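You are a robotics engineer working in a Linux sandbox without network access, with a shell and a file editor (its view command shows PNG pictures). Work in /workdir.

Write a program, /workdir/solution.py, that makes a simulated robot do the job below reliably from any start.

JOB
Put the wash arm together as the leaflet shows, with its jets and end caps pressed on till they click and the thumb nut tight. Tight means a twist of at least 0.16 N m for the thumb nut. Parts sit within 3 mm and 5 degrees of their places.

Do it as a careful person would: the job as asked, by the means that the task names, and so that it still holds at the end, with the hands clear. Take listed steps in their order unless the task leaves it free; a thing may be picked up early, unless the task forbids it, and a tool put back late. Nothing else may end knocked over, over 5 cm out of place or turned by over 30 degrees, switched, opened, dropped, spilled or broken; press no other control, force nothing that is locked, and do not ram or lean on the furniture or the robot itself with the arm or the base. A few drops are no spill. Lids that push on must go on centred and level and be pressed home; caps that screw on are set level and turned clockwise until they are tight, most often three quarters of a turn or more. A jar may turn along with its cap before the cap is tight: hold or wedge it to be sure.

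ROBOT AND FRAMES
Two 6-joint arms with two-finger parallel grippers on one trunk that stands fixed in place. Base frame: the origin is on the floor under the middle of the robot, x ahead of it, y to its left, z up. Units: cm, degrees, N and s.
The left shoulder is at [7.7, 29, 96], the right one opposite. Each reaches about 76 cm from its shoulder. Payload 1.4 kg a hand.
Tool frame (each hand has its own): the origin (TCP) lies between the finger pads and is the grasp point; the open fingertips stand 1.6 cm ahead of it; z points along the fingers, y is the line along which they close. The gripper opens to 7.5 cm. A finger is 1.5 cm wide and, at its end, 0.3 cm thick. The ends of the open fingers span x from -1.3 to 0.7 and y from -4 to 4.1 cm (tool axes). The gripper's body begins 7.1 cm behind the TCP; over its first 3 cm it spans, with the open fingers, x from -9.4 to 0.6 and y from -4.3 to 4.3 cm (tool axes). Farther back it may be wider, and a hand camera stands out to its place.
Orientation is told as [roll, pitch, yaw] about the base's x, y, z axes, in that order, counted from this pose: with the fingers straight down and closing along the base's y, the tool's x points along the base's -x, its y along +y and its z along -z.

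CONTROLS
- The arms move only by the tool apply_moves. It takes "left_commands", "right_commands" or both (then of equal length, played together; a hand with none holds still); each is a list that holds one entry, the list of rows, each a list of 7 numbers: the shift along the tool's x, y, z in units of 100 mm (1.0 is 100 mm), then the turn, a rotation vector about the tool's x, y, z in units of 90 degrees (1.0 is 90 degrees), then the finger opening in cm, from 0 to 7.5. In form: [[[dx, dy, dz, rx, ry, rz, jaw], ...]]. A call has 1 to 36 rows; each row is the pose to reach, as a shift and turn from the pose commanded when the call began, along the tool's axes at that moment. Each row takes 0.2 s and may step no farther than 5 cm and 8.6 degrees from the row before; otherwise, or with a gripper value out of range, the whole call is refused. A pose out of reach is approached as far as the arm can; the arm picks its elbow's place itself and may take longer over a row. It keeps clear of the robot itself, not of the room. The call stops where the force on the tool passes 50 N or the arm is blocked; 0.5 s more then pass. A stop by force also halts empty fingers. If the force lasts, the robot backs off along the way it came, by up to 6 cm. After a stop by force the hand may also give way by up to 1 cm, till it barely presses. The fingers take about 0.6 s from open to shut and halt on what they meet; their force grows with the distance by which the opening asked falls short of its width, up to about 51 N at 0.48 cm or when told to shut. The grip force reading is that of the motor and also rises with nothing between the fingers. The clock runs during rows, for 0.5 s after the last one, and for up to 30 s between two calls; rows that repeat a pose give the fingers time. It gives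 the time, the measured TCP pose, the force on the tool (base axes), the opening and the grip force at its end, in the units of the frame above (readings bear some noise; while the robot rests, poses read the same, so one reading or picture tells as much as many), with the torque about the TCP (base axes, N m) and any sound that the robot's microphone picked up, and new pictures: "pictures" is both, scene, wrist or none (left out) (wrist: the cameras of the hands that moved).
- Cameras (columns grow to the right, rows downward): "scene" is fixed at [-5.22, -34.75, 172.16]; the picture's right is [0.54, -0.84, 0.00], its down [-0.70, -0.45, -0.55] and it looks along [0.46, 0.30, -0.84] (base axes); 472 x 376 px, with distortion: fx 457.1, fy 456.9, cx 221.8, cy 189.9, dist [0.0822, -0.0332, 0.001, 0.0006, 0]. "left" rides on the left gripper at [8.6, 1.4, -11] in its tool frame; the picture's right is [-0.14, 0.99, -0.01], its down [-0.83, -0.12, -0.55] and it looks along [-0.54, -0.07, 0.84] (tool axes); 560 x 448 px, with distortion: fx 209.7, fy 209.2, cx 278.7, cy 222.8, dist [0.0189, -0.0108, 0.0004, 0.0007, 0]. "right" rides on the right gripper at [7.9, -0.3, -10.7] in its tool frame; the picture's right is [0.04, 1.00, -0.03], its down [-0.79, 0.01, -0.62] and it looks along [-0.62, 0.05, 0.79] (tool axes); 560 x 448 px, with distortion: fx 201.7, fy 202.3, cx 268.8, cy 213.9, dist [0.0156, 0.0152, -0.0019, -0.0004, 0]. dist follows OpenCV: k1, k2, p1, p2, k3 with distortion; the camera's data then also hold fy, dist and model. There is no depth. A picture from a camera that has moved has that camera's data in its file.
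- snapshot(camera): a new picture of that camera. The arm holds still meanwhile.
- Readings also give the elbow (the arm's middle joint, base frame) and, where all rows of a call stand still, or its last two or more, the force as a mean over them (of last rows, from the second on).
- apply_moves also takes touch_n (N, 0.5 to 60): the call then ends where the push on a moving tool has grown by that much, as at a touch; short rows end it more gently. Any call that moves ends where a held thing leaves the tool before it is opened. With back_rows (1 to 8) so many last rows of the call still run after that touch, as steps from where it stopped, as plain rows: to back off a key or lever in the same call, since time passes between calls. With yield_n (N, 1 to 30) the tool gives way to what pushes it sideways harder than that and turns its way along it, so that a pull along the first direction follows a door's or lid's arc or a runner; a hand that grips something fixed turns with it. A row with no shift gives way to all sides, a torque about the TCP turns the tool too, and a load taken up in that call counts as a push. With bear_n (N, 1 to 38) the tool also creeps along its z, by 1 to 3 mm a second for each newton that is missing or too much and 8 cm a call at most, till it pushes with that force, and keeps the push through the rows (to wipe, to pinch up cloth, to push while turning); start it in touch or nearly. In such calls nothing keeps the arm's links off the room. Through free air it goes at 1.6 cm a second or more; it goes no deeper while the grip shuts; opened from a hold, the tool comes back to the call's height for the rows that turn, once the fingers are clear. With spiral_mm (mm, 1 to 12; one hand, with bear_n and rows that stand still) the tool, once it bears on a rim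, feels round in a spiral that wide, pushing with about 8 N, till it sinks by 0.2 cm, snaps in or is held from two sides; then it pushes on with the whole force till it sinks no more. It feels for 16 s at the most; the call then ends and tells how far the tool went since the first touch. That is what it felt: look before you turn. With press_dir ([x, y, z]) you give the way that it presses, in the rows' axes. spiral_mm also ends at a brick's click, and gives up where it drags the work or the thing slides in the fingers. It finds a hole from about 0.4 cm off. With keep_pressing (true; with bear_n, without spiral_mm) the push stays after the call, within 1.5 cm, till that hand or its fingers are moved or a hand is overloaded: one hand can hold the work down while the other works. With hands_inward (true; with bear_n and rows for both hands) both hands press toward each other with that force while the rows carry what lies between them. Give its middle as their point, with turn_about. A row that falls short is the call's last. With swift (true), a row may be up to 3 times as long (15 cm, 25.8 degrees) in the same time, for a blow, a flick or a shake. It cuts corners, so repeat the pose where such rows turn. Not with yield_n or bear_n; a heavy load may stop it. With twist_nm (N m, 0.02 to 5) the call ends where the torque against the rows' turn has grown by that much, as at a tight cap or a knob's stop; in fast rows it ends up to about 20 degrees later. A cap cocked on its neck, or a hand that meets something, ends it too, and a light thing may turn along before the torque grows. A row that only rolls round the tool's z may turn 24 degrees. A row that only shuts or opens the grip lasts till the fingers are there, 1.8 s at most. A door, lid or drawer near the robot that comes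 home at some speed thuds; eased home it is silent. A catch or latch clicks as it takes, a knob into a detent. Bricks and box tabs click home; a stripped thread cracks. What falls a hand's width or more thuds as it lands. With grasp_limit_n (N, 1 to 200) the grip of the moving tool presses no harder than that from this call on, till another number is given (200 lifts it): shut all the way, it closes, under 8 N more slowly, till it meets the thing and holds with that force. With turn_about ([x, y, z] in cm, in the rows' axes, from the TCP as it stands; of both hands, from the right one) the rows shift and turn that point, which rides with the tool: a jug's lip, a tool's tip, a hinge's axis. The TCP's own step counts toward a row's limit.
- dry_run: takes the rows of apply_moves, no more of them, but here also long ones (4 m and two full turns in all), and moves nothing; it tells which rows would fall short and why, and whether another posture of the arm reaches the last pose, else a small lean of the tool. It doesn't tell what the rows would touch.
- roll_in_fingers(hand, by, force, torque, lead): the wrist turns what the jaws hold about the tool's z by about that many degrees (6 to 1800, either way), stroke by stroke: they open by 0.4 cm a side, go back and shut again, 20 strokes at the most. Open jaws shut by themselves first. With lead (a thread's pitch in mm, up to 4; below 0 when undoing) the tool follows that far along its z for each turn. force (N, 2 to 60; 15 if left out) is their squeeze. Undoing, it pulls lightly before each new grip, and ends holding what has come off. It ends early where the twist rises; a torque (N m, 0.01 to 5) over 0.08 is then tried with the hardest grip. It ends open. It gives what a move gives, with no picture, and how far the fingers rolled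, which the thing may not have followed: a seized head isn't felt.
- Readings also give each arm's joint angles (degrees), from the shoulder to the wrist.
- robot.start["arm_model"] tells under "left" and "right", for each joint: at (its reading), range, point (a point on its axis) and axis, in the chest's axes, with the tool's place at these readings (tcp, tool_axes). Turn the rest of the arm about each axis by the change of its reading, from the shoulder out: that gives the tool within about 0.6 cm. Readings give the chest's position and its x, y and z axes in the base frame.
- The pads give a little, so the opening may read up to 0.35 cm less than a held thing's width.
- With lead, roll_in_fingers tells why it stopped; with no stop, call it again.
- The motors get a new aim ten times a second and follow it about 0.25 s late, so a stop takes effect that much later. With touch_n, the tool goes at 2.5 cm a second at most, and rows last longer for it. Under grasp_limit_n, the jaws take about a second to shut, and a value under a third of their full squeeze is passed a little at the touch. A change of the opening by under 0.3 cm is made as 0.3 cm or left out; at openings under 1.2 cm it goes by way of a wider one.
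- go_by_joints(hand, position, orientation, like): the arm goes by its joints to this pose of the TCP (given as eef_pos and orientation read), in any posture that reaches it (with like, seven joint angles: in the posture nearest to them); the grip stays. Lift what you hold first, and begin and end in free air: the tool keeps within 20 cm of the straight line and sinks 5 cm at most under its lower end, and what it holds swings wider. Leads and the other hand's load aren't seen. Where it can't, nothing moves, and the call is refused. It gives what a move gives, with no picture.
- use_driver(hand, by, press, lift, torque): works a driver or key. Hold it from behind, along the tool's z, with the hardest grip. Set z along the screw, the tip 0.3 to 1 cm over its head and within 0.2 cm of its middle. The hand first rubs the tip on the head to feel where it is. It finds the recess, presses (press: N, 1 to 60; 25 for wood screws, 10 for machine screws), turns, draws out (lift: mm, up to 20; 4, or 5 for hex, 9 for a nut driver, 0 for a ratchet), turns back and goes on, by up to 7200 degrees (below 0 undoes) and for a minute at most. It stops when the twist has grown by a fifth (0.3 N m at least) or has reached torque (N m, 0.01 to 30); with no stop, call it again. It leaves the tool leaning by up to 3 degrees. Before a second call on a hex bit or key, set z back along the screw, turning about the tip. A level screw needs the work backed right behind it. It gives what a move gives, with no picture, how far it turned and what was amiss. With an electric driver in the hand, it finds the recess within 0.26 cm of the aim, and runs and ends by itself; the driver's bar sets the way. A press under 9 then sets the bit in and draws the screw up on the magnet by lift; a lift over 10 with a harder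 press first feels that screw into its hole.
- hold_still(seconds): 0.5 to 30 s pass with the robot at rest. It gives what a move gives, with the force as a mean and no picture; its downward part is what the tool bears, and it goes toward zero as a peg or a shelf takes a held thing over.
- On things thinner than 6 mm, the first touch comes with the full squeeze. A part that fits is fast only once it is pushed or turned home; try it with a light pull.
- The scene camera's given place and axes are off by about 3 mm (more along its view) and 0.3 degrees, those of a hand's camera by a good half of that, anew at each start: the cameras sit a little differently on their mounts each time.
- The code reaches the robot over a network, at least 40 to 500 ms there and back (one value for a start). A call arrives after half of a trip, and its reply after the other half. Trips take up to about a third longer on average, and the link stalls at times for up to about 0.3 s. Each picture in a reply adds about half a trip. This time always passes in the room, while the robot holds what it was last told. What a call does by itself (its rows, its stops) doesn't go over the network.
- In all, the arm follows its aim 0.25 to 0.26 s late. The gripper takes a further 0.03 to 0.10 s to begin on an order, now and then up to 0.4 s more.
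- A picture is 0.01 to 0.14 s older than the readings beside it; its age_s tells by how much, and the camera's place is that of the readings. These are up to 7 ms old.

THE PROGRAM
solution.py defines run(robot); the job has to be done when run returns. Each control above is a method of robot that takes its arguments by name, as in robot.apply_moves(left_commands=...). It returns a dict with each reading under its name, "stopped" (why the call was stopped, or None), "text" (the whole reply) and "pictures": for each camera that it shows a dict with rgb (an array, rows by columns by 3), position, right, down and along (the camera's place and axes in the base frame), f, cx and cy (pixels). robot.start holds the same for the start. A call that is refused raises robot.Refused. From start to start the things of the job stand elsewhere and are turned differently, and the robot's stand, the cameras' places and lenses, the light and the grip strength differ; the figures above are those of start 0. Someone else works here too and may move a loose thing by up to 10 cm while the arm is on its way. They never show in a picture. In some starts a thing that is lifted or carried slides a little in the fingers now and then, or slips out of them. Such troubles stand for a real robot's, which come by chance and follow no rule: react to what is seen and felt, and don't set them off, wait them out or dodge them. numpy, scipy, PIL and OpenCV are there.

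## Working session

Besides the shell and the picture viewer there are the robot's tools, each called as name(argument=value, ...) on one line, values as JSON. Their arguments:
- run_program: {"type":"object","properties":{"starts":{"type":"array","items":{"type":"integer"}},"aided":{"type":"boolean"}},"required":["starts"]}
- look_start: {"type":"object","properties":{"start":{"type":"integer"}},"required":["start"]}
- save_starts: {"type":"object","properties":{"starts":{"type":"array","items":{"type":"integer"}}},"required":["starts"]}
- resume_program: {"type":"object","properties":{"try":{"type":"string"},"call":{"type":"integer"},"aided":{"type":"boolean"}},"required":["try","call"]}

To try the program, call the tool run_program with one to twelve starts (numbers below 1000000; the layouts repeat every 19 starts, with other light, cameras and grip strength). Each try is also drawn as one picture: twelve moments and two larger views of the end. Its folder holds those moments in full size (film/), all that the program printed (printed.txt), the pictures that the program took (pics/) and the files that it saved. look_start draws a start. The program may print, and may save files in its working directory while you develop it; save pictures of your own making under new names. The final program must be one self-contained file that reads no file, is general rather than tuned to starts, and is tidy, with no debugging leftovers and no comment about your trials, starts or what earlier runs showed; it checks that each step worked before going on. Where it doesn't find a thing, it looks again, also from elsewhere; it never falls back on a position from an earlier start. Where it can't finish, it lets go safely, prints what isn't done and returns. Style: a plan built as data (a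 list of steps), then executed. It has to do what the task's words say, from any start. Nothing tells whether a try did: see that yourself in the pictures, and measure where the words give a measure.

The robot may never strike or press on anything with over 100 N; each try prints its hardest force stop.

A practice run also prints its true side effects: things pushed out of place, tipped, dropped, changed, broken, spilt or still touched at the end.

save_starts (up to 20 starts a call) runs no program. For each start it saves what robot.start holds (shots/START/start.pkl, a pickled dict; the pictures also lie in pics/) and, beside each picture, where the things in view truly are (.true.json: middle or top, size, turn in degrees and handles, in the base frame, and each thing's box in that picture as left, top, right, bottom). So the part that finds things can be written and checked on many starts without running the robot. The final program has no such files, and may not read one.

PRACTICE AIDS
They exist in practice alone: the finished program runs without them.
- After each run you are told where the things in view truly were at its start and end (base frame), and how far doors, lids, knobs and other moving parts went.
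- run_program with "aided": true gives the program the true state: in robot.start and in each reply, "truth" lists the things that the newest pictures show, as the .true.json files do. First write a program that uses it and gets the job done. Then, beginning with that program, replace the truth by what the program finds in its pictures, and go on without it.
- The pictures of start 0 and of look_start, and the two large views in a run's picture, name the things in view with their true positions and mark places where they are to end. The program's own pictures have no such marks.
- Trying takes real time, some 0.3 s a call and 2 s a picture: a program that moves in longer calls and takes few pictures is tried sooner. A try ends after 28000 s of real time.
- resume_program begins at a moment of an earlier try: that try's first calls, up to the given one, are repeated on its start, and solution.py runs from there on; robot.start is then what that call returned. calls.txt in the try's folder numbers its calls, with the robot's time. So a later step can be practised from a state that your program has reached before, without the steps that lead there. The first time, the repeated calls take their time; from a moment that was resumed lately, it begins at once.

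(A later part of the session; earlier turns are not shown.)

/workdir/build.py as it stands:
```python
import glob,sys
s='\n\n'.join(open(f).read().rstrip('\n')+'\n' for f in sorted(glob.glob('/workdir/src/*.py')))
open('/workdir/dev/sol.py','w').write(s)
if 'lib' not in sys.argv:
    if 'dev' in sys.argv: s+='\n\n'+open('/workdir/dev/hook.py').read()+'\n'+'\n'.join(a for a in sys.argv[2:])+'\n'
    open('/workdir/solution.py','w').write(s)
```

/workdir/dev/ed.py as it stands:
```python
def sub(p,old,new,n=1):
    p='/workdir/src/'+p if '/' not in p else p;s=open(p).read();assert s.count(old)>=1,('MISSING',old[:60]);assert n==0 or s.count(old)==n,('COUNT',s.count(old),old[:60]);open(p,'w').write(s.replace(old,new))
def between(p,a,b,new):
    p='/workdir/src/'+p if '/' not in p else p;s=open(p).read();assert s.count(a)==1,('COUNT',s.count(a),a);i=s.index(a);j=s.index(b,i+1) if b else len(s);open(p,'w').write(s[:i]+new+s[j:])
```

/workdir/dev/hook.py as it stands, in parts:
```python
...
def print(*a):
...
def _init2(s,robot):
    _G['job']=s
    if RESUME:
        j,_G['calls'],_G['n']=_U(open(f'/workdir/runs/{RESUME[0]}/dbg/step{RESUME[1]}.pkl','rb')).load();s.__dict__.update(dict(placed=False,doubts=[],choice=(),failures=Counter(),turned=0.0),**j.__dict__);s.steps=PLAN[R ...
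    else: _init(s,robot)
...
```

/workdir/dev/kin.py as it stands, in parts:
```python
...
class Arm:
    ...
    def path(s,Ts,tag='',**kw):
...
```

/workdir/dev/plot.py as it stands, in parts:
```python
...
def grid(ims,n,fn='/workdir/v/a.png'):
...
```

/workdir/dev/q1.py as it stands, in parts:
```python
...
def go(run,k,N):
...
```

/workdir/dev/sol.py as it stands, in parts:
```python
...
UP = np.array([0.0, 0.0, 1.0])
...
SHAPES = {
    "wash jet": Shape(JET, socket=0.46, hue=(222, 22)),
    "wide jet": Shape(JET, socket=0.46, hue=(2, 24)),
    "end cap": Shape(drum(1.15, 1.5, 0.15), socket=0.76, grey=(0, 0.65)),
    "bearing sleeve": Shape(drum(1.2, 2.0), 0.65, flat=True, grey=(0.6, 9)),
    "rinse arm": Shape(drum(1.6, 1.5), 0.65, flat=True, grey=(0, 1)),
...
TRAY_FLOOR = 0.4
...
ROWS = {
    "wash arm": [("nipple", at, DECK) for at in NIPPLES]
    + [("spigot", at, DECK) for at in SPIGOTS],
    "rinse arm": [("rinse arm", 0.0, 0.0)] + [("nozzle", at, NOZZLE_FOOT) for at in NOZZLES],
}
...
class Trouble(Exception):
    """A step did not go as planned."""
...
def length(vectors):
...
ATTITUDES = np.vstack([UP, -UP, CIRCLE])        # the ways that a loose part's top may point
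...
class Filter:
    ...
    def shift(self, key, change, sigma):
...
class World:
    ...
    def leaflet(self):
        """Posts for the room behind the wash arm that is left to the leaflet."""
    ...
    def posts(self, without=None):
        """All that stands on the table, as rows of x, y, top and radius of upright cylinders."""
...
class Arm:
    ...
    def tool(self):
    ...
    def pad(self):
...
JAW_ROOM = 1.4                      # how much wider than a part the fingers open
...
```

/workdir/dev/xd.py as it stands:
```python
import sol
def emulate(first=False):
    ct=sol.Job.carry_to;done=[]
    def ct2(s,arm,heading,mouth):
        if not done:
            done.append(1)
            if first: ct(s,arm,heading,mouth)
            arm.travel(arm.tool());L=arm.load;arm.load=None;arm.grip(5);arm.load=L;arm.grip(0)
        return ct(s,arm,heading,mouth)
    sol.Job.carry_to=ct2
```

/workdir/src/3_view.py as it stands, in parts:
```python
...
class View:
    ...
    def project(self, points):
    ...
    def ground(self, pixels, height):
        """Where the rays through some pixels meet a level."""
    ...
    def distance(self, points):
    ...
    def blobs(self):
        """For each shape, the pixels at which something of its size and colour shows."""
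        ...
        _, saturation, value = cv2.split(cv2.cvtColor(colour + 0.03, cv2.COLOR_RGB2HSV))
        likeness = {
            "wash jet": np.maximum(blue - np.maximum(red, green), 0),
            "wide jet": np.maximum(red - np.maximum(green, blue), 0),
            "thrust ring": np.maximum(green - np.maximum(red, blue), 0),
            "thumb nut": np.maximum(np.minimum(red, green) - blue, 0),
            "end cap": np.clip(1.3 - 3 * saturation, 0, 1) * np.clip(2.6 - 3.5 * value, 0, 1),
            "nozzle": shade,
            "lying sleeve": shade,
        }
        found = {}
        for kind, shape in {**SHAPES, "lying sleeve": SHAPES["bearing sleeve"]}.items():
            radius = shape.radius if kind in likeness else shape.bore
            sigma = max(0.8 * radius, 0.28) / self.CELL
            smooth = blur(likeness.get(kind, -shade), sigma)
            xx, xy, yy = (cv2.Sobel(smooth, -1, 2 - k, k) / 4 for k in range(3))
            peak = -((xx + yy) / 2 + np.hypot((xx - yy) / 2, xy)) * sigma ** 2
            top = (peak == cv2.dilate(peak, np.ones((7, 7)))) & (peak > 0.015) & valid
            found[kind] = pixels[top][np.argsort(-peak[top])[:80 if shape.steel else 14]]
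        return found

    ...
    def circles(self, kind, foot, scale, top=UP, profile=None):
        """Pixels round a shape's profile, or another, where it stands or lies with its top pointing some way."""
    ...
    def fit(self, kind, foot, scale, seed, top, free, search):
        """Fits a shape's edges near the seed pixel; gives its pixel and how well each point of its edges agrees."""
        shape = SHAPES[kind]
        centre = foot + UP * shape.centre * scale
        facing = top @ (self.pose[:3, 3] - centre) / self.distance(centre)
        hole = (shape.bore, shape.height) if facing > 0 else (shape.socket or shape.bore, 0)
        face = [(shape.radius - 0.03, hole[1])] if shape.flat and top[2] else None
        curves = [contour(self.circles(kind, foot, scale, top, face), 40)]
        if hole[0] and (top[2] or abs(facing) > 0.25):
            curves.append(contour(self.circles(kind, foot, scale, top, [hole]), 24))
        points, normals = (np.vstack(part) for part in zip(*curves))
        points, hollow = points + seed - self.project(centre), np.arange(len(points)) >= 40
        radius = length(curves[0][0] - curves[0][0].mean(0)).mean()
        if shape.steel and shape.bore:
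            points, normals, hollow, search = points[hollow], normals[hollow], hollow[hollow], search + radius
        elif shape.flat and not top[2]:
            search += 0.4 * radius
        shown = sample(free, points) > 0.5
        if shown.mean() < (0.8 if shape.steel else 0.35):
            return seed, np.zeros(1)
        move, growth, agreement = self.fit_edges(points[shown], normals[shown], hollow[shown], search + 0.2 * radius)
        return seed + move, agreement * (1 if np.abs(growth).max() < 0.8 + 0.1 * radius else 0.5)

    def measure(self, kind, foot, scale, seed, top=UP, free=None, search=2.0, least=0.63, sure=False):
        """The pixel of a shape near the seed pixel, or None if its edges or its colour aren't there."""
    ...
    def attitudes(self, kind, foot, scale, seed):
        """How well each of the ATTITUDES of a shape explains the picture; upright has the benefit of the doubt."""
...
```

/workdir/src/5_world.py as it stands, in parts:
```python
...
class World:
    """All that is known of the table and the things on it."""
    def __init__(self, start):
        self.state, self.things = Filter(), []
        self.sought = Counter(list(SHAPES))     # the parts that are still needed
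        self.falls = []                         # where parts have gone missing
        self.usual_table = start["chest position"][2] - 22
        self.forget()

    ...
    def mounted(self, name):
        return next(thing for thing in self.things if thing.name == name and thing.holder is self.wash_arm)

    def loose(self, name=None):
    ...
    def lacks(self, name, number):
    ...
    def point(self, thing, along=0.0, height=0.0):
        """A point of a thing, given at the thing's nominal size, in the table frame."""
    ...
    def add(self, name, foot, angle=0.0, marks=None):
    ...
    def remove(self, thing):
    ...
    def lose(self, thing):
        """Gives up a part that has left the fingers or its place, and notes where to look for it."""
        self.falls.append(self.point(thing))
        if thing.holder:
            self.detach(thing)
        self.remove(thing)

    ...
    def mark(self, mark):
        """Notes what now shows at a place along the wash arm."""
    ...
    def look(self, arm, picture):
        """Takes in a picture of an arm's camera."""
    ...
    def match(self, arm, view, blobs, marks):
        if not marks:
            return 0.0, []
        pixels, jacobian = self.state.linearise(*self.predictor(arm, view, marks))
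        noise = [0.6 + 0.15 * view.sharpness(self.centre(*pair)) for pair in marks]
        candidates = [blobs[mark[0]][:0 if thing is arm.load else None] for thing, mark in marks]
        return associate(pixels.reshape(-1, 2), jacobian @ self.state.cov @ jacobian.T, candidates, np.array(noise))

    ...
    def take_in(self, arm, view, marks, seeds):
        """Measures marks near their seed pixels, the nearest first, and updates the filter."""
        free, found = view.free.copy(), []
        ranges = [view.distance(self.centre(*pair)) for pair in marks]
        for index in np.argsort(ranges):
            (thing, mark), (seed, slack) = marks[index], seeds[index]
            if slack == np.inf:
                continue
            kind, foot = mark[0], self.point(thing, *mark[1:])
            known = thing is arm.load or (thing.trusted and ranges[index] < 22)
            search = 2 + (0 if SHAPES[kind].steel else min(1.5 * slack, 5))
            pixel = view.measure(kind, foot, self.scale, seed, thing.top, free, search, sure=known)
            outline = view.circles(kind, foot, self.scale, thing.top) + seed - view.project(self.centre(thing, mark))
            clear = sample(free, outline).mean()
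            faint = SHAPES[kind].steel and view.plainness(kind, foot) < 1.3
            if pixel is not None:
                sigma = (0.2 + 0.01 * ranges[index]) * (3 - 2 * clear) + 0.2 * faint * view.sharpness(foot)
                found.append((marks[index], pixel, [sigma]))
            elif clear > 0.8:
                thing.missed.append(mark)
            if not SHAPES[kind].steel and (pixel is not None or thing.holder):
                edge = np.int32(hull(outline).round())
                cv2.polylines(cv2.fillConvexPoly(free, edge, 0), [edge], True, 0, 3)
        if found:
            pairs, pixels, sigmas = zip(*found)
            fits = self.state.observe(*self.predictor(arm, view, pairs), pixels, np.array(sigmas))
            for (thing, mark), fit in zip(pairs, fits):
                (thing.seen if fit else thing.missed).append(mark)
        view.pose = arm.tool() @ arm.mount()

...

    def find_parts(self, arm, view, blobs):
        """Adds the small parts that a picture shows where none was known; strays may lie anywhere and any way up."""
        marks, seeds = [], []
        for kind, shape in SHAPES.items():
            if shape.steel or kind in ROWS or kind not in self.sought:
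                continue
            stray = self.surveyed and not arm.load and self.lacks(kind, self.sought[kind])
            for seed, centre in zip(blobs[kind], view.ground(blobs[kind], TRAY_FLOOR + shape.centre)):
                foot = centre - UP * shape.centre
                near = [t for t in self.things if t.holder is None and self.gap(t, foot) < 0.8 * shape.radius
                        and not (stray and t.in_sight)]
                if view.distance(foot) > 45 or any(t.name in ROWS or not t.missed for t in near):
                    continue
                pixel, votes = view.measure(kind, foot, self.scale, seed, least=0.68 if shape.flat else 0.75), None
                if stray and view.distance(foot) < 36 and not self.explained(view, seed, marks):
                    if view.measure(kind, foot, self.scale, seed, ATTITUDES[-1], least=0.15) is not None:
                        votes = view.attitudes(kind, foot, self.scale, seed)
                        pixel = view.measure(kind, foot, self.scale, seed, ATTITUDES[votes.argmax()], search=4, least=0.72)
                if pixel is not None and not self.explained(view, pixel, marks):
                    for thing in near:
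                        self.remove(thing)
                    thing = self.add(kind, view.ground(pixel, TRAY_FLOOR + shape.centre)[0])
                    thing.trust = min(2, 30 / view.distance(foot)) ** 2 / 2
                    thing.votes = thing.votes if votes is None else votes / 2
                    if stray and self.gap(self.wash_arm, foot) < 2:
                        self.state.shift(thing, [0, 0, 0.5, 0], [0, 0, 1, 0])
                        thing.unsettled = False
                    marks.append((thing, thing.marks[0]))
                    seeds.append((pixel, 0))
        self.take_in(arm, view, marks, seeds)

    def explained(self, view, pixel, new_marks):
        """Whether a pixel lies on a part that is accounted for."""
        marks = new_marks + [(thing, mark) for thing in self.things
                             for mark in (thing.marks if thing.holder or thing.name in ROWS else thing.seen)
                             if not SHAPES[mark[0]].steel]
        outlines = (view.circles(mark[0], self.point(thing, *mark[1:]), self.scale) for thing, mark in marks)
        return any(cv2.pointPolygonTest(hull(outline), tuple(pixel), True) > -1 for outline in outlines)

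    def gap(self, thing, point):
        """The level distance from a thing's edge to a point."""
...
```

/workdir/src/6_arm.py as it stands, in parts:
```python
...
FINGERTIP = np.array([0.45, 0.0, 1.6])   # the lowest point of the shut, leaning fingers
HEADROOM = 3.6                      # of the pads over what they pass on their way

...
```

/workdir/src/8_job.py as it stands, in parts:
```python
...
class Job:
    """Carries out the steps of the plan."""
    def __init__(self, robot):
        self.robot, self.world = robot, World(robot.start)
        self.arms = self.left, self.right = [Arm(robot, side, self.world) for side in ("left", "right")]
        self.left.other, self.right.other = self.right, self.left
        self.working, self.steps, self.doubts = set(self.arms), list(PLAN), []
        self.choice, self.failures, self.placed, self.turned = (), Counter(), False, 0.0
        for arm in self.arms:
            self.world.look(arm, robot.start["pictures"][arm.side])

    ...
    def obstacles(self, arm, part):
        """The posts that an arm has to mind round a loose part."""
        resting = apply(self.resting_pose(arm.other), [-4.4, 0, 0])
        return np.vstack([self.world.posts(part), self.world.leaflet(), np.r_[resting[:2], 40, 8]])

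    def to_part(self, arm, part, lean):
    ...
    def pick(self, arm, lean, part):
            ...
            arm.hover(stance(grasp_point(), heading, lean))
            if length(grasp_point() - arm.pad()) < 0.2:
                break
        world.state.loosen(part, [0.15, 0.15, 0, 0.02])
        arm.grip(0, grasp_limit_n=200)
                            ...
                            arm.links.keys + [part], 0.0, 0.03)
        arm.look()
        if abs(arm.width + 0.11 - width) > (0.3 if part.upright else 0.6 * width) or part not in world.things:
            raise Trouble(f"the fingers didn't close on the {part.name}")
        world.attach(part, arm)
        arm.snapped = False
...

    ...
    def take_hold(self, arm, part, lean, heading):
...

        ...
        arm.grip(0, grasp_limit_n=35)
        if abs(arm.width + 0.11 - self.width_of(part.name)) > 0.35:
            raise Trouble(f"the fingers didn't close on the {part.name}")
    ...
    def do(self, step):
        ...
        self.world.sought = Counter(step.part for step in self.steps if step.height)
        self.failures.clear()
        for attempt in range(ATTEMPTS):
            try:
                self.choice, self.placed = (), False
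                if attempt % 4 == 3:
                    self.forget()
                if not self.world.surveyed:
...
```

View /workdir/v/a.png

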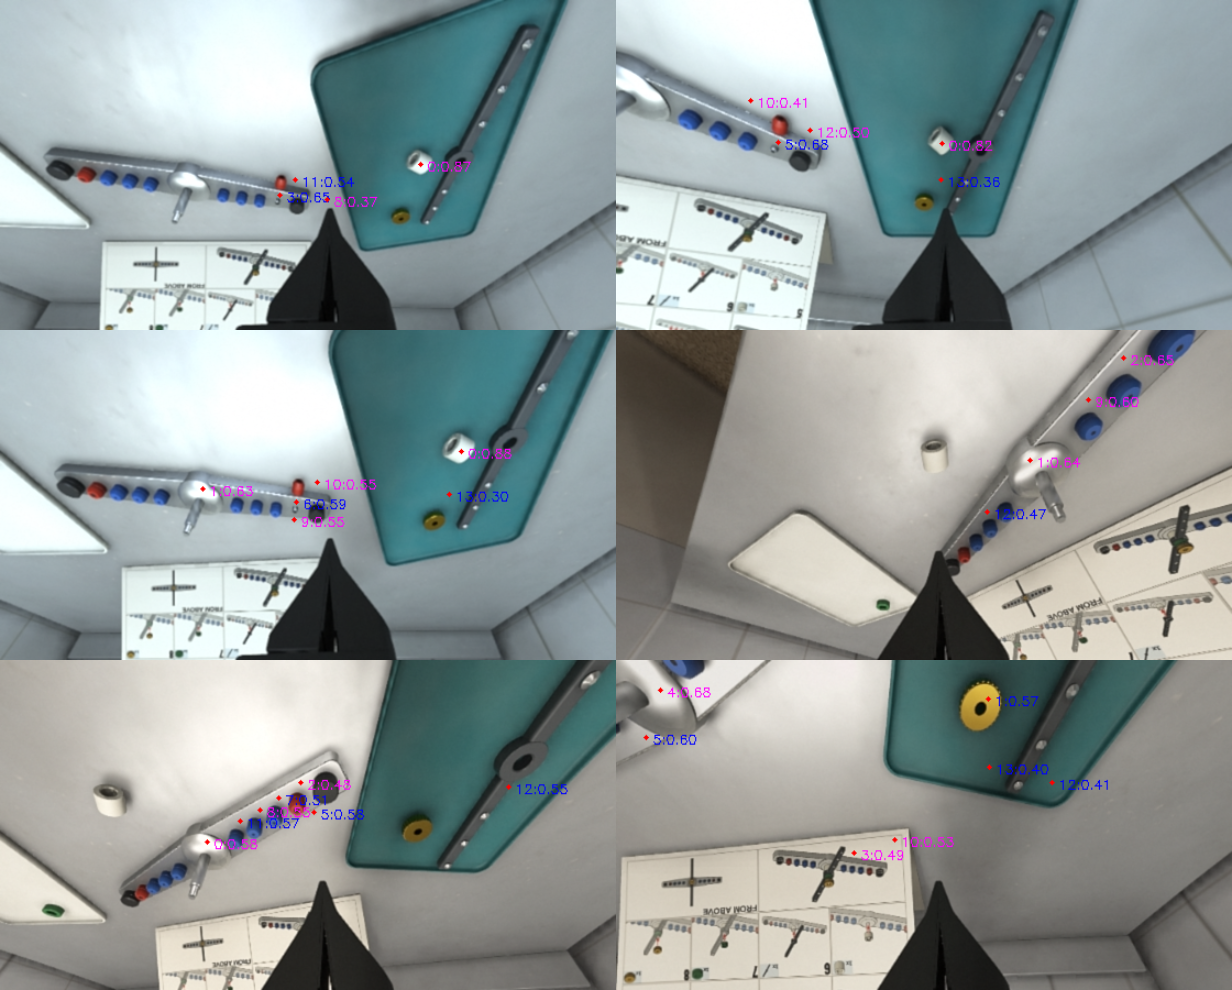

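```bash
cd /workdir; python3 - <<'E'
import sys;sys.path.insert(0,'dev')
from ed import *
sub('3_view.py','''            "lying sleeve": shade,
        }
        found = {}
        for kind, shape in {**SHAPES, "lying sleeve": SHAPES["bearing sleeve"]}.items():
''','''            "edges": 2 * np.minimum(length(np.dstack(np.gradient(shade))), 0.12),
        }
        found = {}
        for kind, shape in {**SHAPES, "edges": SHAPES["bearing sleeve"]}.items():
''')
sub('3_view.py','search += 0.4 * radius','search += 0.6 * radius')
between('5_world.py','    def find_parts(','    def explained(','''    def find_parts(self, arm, view, blobs):
        """Adds the small parts that a picture shows where none was known; strays may lie anywhere and any way up."""
        marks, seeds = [], []
        for kind, shape in SHAPES.items():
            if shape.steel or kind in ROWS or kind not in self.sought:
                continue
            stray, pale = self.surveyed and not arm.load and self.lacks(kind, self.sought[kind]), kind == "bearing sleeve"
            spots = np.vstack([blobs[kind], blobs["edges"]]) if stray and pale and kind in self.lost else blobs[kind]
            for seed, centre in zip(spots, view.ground(spots, TRAY_FLOOR + shape.centre)):
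                foot = centre - UP * shape.centre
                near = [t for t in self.things if t.holder is None and self.gap(t, foot) < 0.8 * shape.radius
                        and (pale or not (stray and t.in_sight))]
                if view.distance(foot) > 45 or any(t.name in ROWS or not t.missed for t in near):
                    continue
                pixel, votes = view.measure(kind, foot, self.scale, seed, least=0.68 if shape.flat else 0.75), None
                if stray and view.distance(foot) < 36 and not self.explained(view, seed, marks):
                    if pale or view.measure(kind, foot, self.scale, seed, ATTITUDES[-1], least=0.15) is not None:
                        votes = view.attitudes(kind, foot, self.scale, seed)
                        top, least = ATTITUDES[votes.argmax()], 0.66 if pale else 0.72
                        pixel = view.measure(kind, foot, self.scale, seed, top, search=4, least=least)
                if pixel is not None and not self.explained(view, pixel, marks):
                    for thing in near:
                        self.remove(thing)
                    thing = self.add(kind, view.ground(pixel, TRAY_FLOOR + shape.centre)[0])
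                    thing.trust = min(2, 30 / view.distance(foot)) ** 2 / 2
                    thing.votes = thing.votes if votes is None else votes / 2
                    if stray and self.gap(self.wash_arm, foot) < 2:
                        self.state.shift(thing, [0, 0, 0.5, 0], [0, 0, 1, 0])
                        thing.unsettled = False
                    marks.append((thing, thing.marks[0]))
                    seeds.append((pixel, 0))
        self.take_in(arm, view, marks, seeds)

''')
sub('5_world.py','''        self.falls = []                         # where parts have gone missing
''','''        self.lost, self.falls = set(), []       # which parts have gone missing, and where
''')
sub('5_world.py','''        self.falls.append(self.point(thing))
''','''        self.lost.add(thing.name)
        self.falls.append(self.point(thing))
''')
sub('5_world.py','''        candidates = [blobs[mark[0]][:0 if thing is arm.load else None] for thing, mark in marks]
''','''        unlike = [thing is arm.load or SHAPES[mark[0]].flat and not thing.top[2] for thing, mark in marks]
        candidates = [blobs[mark[0]][:0 if skip else None] for (_, mark), skip in zip(marks, unlike)]
''')
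sub('5_world.py','''            pixel = view.measure(kind, foot, self.scale, seed, thing.top, free, search, sure=known)
''','''            least = 0.54 if known and not thing.upright else 0.63
            pixel = view.measure(kind, foot, self.scale, seed, thing.top, free, search, least, sure=known)
''')
sub('5_world.py','''        return next(thing for thing in self.things if thing.name == name and thing.holder is self.wash_arm)
''','''        return {thing.name: thing for thing in self.things if thing.holder is self.wash_arm}[name]
''')
sub('8_job.py','''        if abs(arm.width + 0.11 - width) > (0.3 if part.upright else 0.6 * width) or part not in world.things:
''','''        widths = [width] if top[2] else [width, SHAPES[part.name].height * world.scale]
        if min(abs(arm.width + PAD_GIVE - width) for width in widths) > 0.22 or part not in world.things:
''')
sub('8_job.py','abs(arm.width + 0.11 - self','abs(arm.width + PAD_GIVE - self')
sub('6_arm.py','''HEADROOM =''','''PAD_GIVE = 0.11                     # by which the opening reads less than a held part's width
HEADROOM =''')
E
python3 build.py lib; cd dev; cat > q4.py <<'E'
import sys
from q1 import *
import xd
ct=Job.carry_to
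World.lost=set()
for run,k,Ns in [('026_start22',10,(375,376,378)),('026_start43',10,(273,276))]:
  for N in Ns:
    Job.carry_to=ct;xd.emulate();fp=World.find_parts;World.find_parts=lambda *a:None
    j,A,p=go(run,k,N);World.find_parts=fp;W=j.world;v=W.look(A,p)
    print(run,N,[(W.point(t),round(t.trust,1),t.top,len(t.seen)) for t in W.loose('bearing sleeve')])
E
timeout 550 python3 q4.py 2>&1 | grep -v slipped | tail
```

```text
026_start22 375 [(array([36.61, 52.06,  0.32]), np.float64(0.4), array([-0.26, -0.97,  0.  ]), 1)]
026_start22 376 [(array([36.6 , 51.98,  0.32]), np.float64(0.5), array([-0.26, -0.97,  0.  ]), 1)]
026_start22 378 [(array([36.6 , 52.04,  0.32]), np.float64(0.5), array([0.26, 0.97, 0.  ]), 1)]
026_start43 273 []
026_start43 276 []
```

```bash
cd /workdir/dev; cat > q5.py <<'E'
import sys
from q1 import *
import xd
from plot import grid
ct=Job.carry_to
World.lost=set();ims=[]
for run,k,Ns in [('026_start43',10,(273,276))]:
  for N in Ns:
    Job.carry_to=ct;xd.emulate();fp=World.find_parts;World.find_parts=lambda *a:None
    j,A,p=go(run,k,N);W=j.world;v=W.look(A,p);World.find_parts=fp;kind='bearing sleeve';sh=SHAPES[kind];B=v.blobs()
    for b in np.vstack([B[kind],B['edges']]):
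        foot=v.ground(b,2.4)[0]-2*UP
        if length(foot[:2]-[43,10.2])>3: continue
        vo=v.attitudes(kind,foot,W.scale,b);top=ATTITUDES[vo.argmax()];px,ag=v.fit(kind,foot,W.scale,b,top,v.free,4)
        print(N,foot,b,px,top,ag.mean(),vo[:2],vo.max(),v.measure(kind,foot,W.scale,b,top,search=4,least=.3),v.distance(foot),W.scale)
        im=cv2.resize(cv2.getRectSubPix(p['rgb'][...,::-1].copy(),(61,61),tuple(np.round(b))),None,fx=5,fy=5,interpolation=cv2.INTER_CUBIC)
        for q in v.circles(kind,foot,W.scale,top)+px-v.project(foot+UP*2*W.scale): cv2.circle(im,tuple(np.int32((q-np.round(b)+30.5)*5)),1,(0,0,255))
        ims.append(im)
grid(ims,5)
E
timeout 550 python3 q5.py 2>&1 | grep -v slipped | tail
```

```text
273 [41.03 10.72  0.4 ] [284.64 102.89] [289.92 111.57] [0.87 0.5  0.  ] 0.6222726187516756 [-5.54 -6.54] 0.8909047500670275 [289.92 111.57] 28.137036929368424 1.0790598151850945
273 [40.99 11.    0.4 ] [286.66 100.96] [288.76 113.64] [ 0.92 -0.38  0.  ] 0.6227985874555566 [-1.15 -2.15] 1.4591095971556252 [288.76 113.64] 28.061241275543914 1.0790598151850945
276 [41.26 11.21  0.4 ] [ 95.08 119.74] [103.97 121.34] [0.71 0.71 0.  ] 0.6630372076547281 [-8.2 -9.2] 2.521488306189124 None 35.19000541253068 1.0793402350982633
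276 [42.31 12.1   0.4 ] [109.47 128.09] [103.42 120.88] [0.61 0.79 0.  ] 0.7455660604412125 [-6.66 -7.66] 5.822642417648504 None 35.06005494908615 1.0793402350982633
276 [41.28 11.4   0.4 ] [ 96.9  119.76] [103.61 121.3 ] [0.71 0.71 0.  ] 0.6926175154429769 [-8.26 -9.26] 3.7047006177190758 None 35.08120463580698 1.0793402350982633
```

View /workdir/v/a.png

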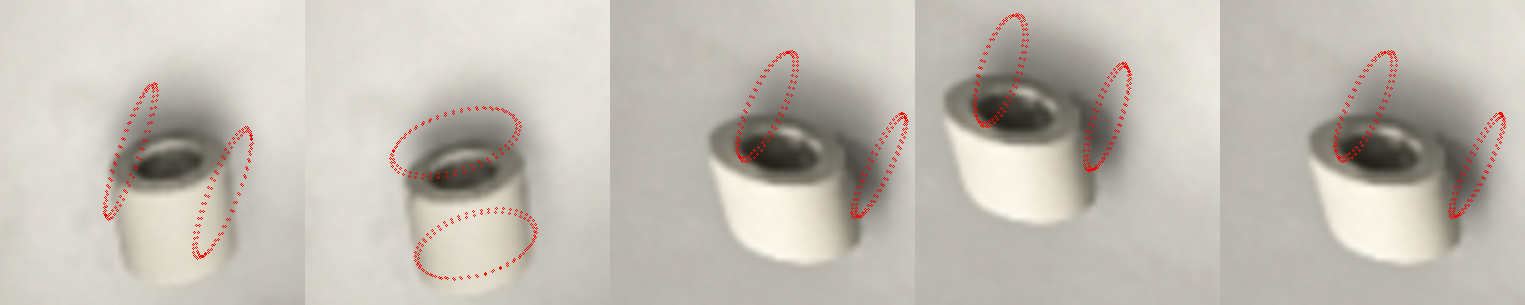

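```bash
cd /workdir; sed -i 's/search += 0.6 \* radius/search += 1.1 * radius/' src/3_view.py; python3 build.py lib; cd dev; timeout 550 python3 q5.py 2>&1 | grep -v slipped | cut -c1-150; timeout 550 python3 q4.py 2>&1 | grep -v slipped | tail
```

```text
273 [41.03 10.72  0.4 ] [284.64 102.89] [289.64 120.6 ] [ 0.87 -0.5   0.  ] 0.6914098296011105 [-5.54 -6.54] 5.850229094471077 [289.64 120.6 ] 28.1370
273 [40.99 11.    0.4 ] [286.66 100.96] [288.36 114.35] [0.5  0.87 0.  ] 0.6523994199161246 [-1.15 -2.15] 2.095976796644985 [288.36 114.35] 28.0612412
276 [41.26 11.21  0.4 ] [ 95.08 119.74] [103.48 121.5 ] [0.71 0.71 0.  ] 0.6561137674618235 [-8.2 -9.2] 2.244550698472939 None 35.19000541253068 1.079
276 [42.31 12.1   0.4 ] [109.47 128.09] [103.1  120.71] [0.61 0.79 0.  ] 0.7260683823207001 [-6.66 -7.66] 5.042735292828009 None 35.06005494908615 1.0
276 [41.28 11.4   0.4 ] [ 96.9  119.76] [103.56 121.5 ] [0.71 0.71 0.  ] 0.6688736378152443 [-8.26 -9.26] 2.754945512609775 None 35.08120463580698 1.0
026_start22 375 [(array([36.62, 52.06,  0.32]), np.float64(0.4), array([0.26, 0.97, 0.  ]), 1)]
026_start22 376 [(array([36.6 , 51.98,  0.32]), np.float64(0.5), array([-0.26, -0.97,  0.  ]), 1)]
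026_start22 378 [(array([36.6 , 52.04,  0.32]), np.float64(0.5), array([0.26, 0.97, 0.  ]), 1)]
026_start43 273 [(array([42.75, 10.18,  0.32]), np.float64(0.6), array([ 0.87, -0.5 ,  0.  ]), 1)]
026_start43 276 []
```

```bash
cd /workdir; python3 - <<'E'
import sys;sys.path.insert(0,'dev')
from ed import *
sub('8_job.py','''        widths = [width] if top[2] else [width, SHAPES[part.name].height * world.scale]
        if min(abs(arm.width + PAD_GIVE - width) for width in widths) > 0.22 or part not in world.things:
''','''        spans = np.array([width] if top[2] else [width, SHAPES[part.name].height * world.scale])
        if np.abs(arm.width + PAD_GIVE - spans).min() > 0.22 or part not in world.things:
            reach = arm.tool()[:2, 1] * (width + JAW_ROOM) / 2
            self.snags += [np.r_[arm.pad()[:2] + side * reach, 2, 0.2] for side in (-1, 1)]
''')
sub('8_job.py','''        return np.vstack([self.world.posts(part), self.world.leaflet(), np.r_[resting[:2], 40, 8]])
''','''        return np.vstack([self.world.posts(part), self.world.leaflet(), np.r_[resting[:2], 40, 8], *self.snags])
''')
sub('8_job.py','''        self.choice, self.failures, self.placed, self.turned = (), Counter(), False, 0.0
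''','''        self.choice, self.failures = (), Counter()      # how a step is being tried, and how often each way failed
        self.snags = []                                 # posts where the fingers of a failed grasp stood
        self.placed, self.turned = False, 0.0
''')
sub('8_job.py','''        self.failures.clear()
''','''        self.failures, self.snags = Counter(), []
''')
sub('8_job.py','''                if attempt % 4 == 3:
''','''                if self.left.load or self.right.load:
                    raise Trouble("a hand is still full")
                if attempt % 4 == 3:
''')
E
sed -i 's/dict(placed=False,/dict(snags=[],placed=False,/; s/s.steps=PLAN\[RESUME\[-1\]:\];/s.steps=PLAN[RESUME[-1]:];s.world.__dict__.setdefault("lost",set());/' dev/hook.py; python3 build.py dev; python3 -c "import solution"
```

```text
(no output)
```

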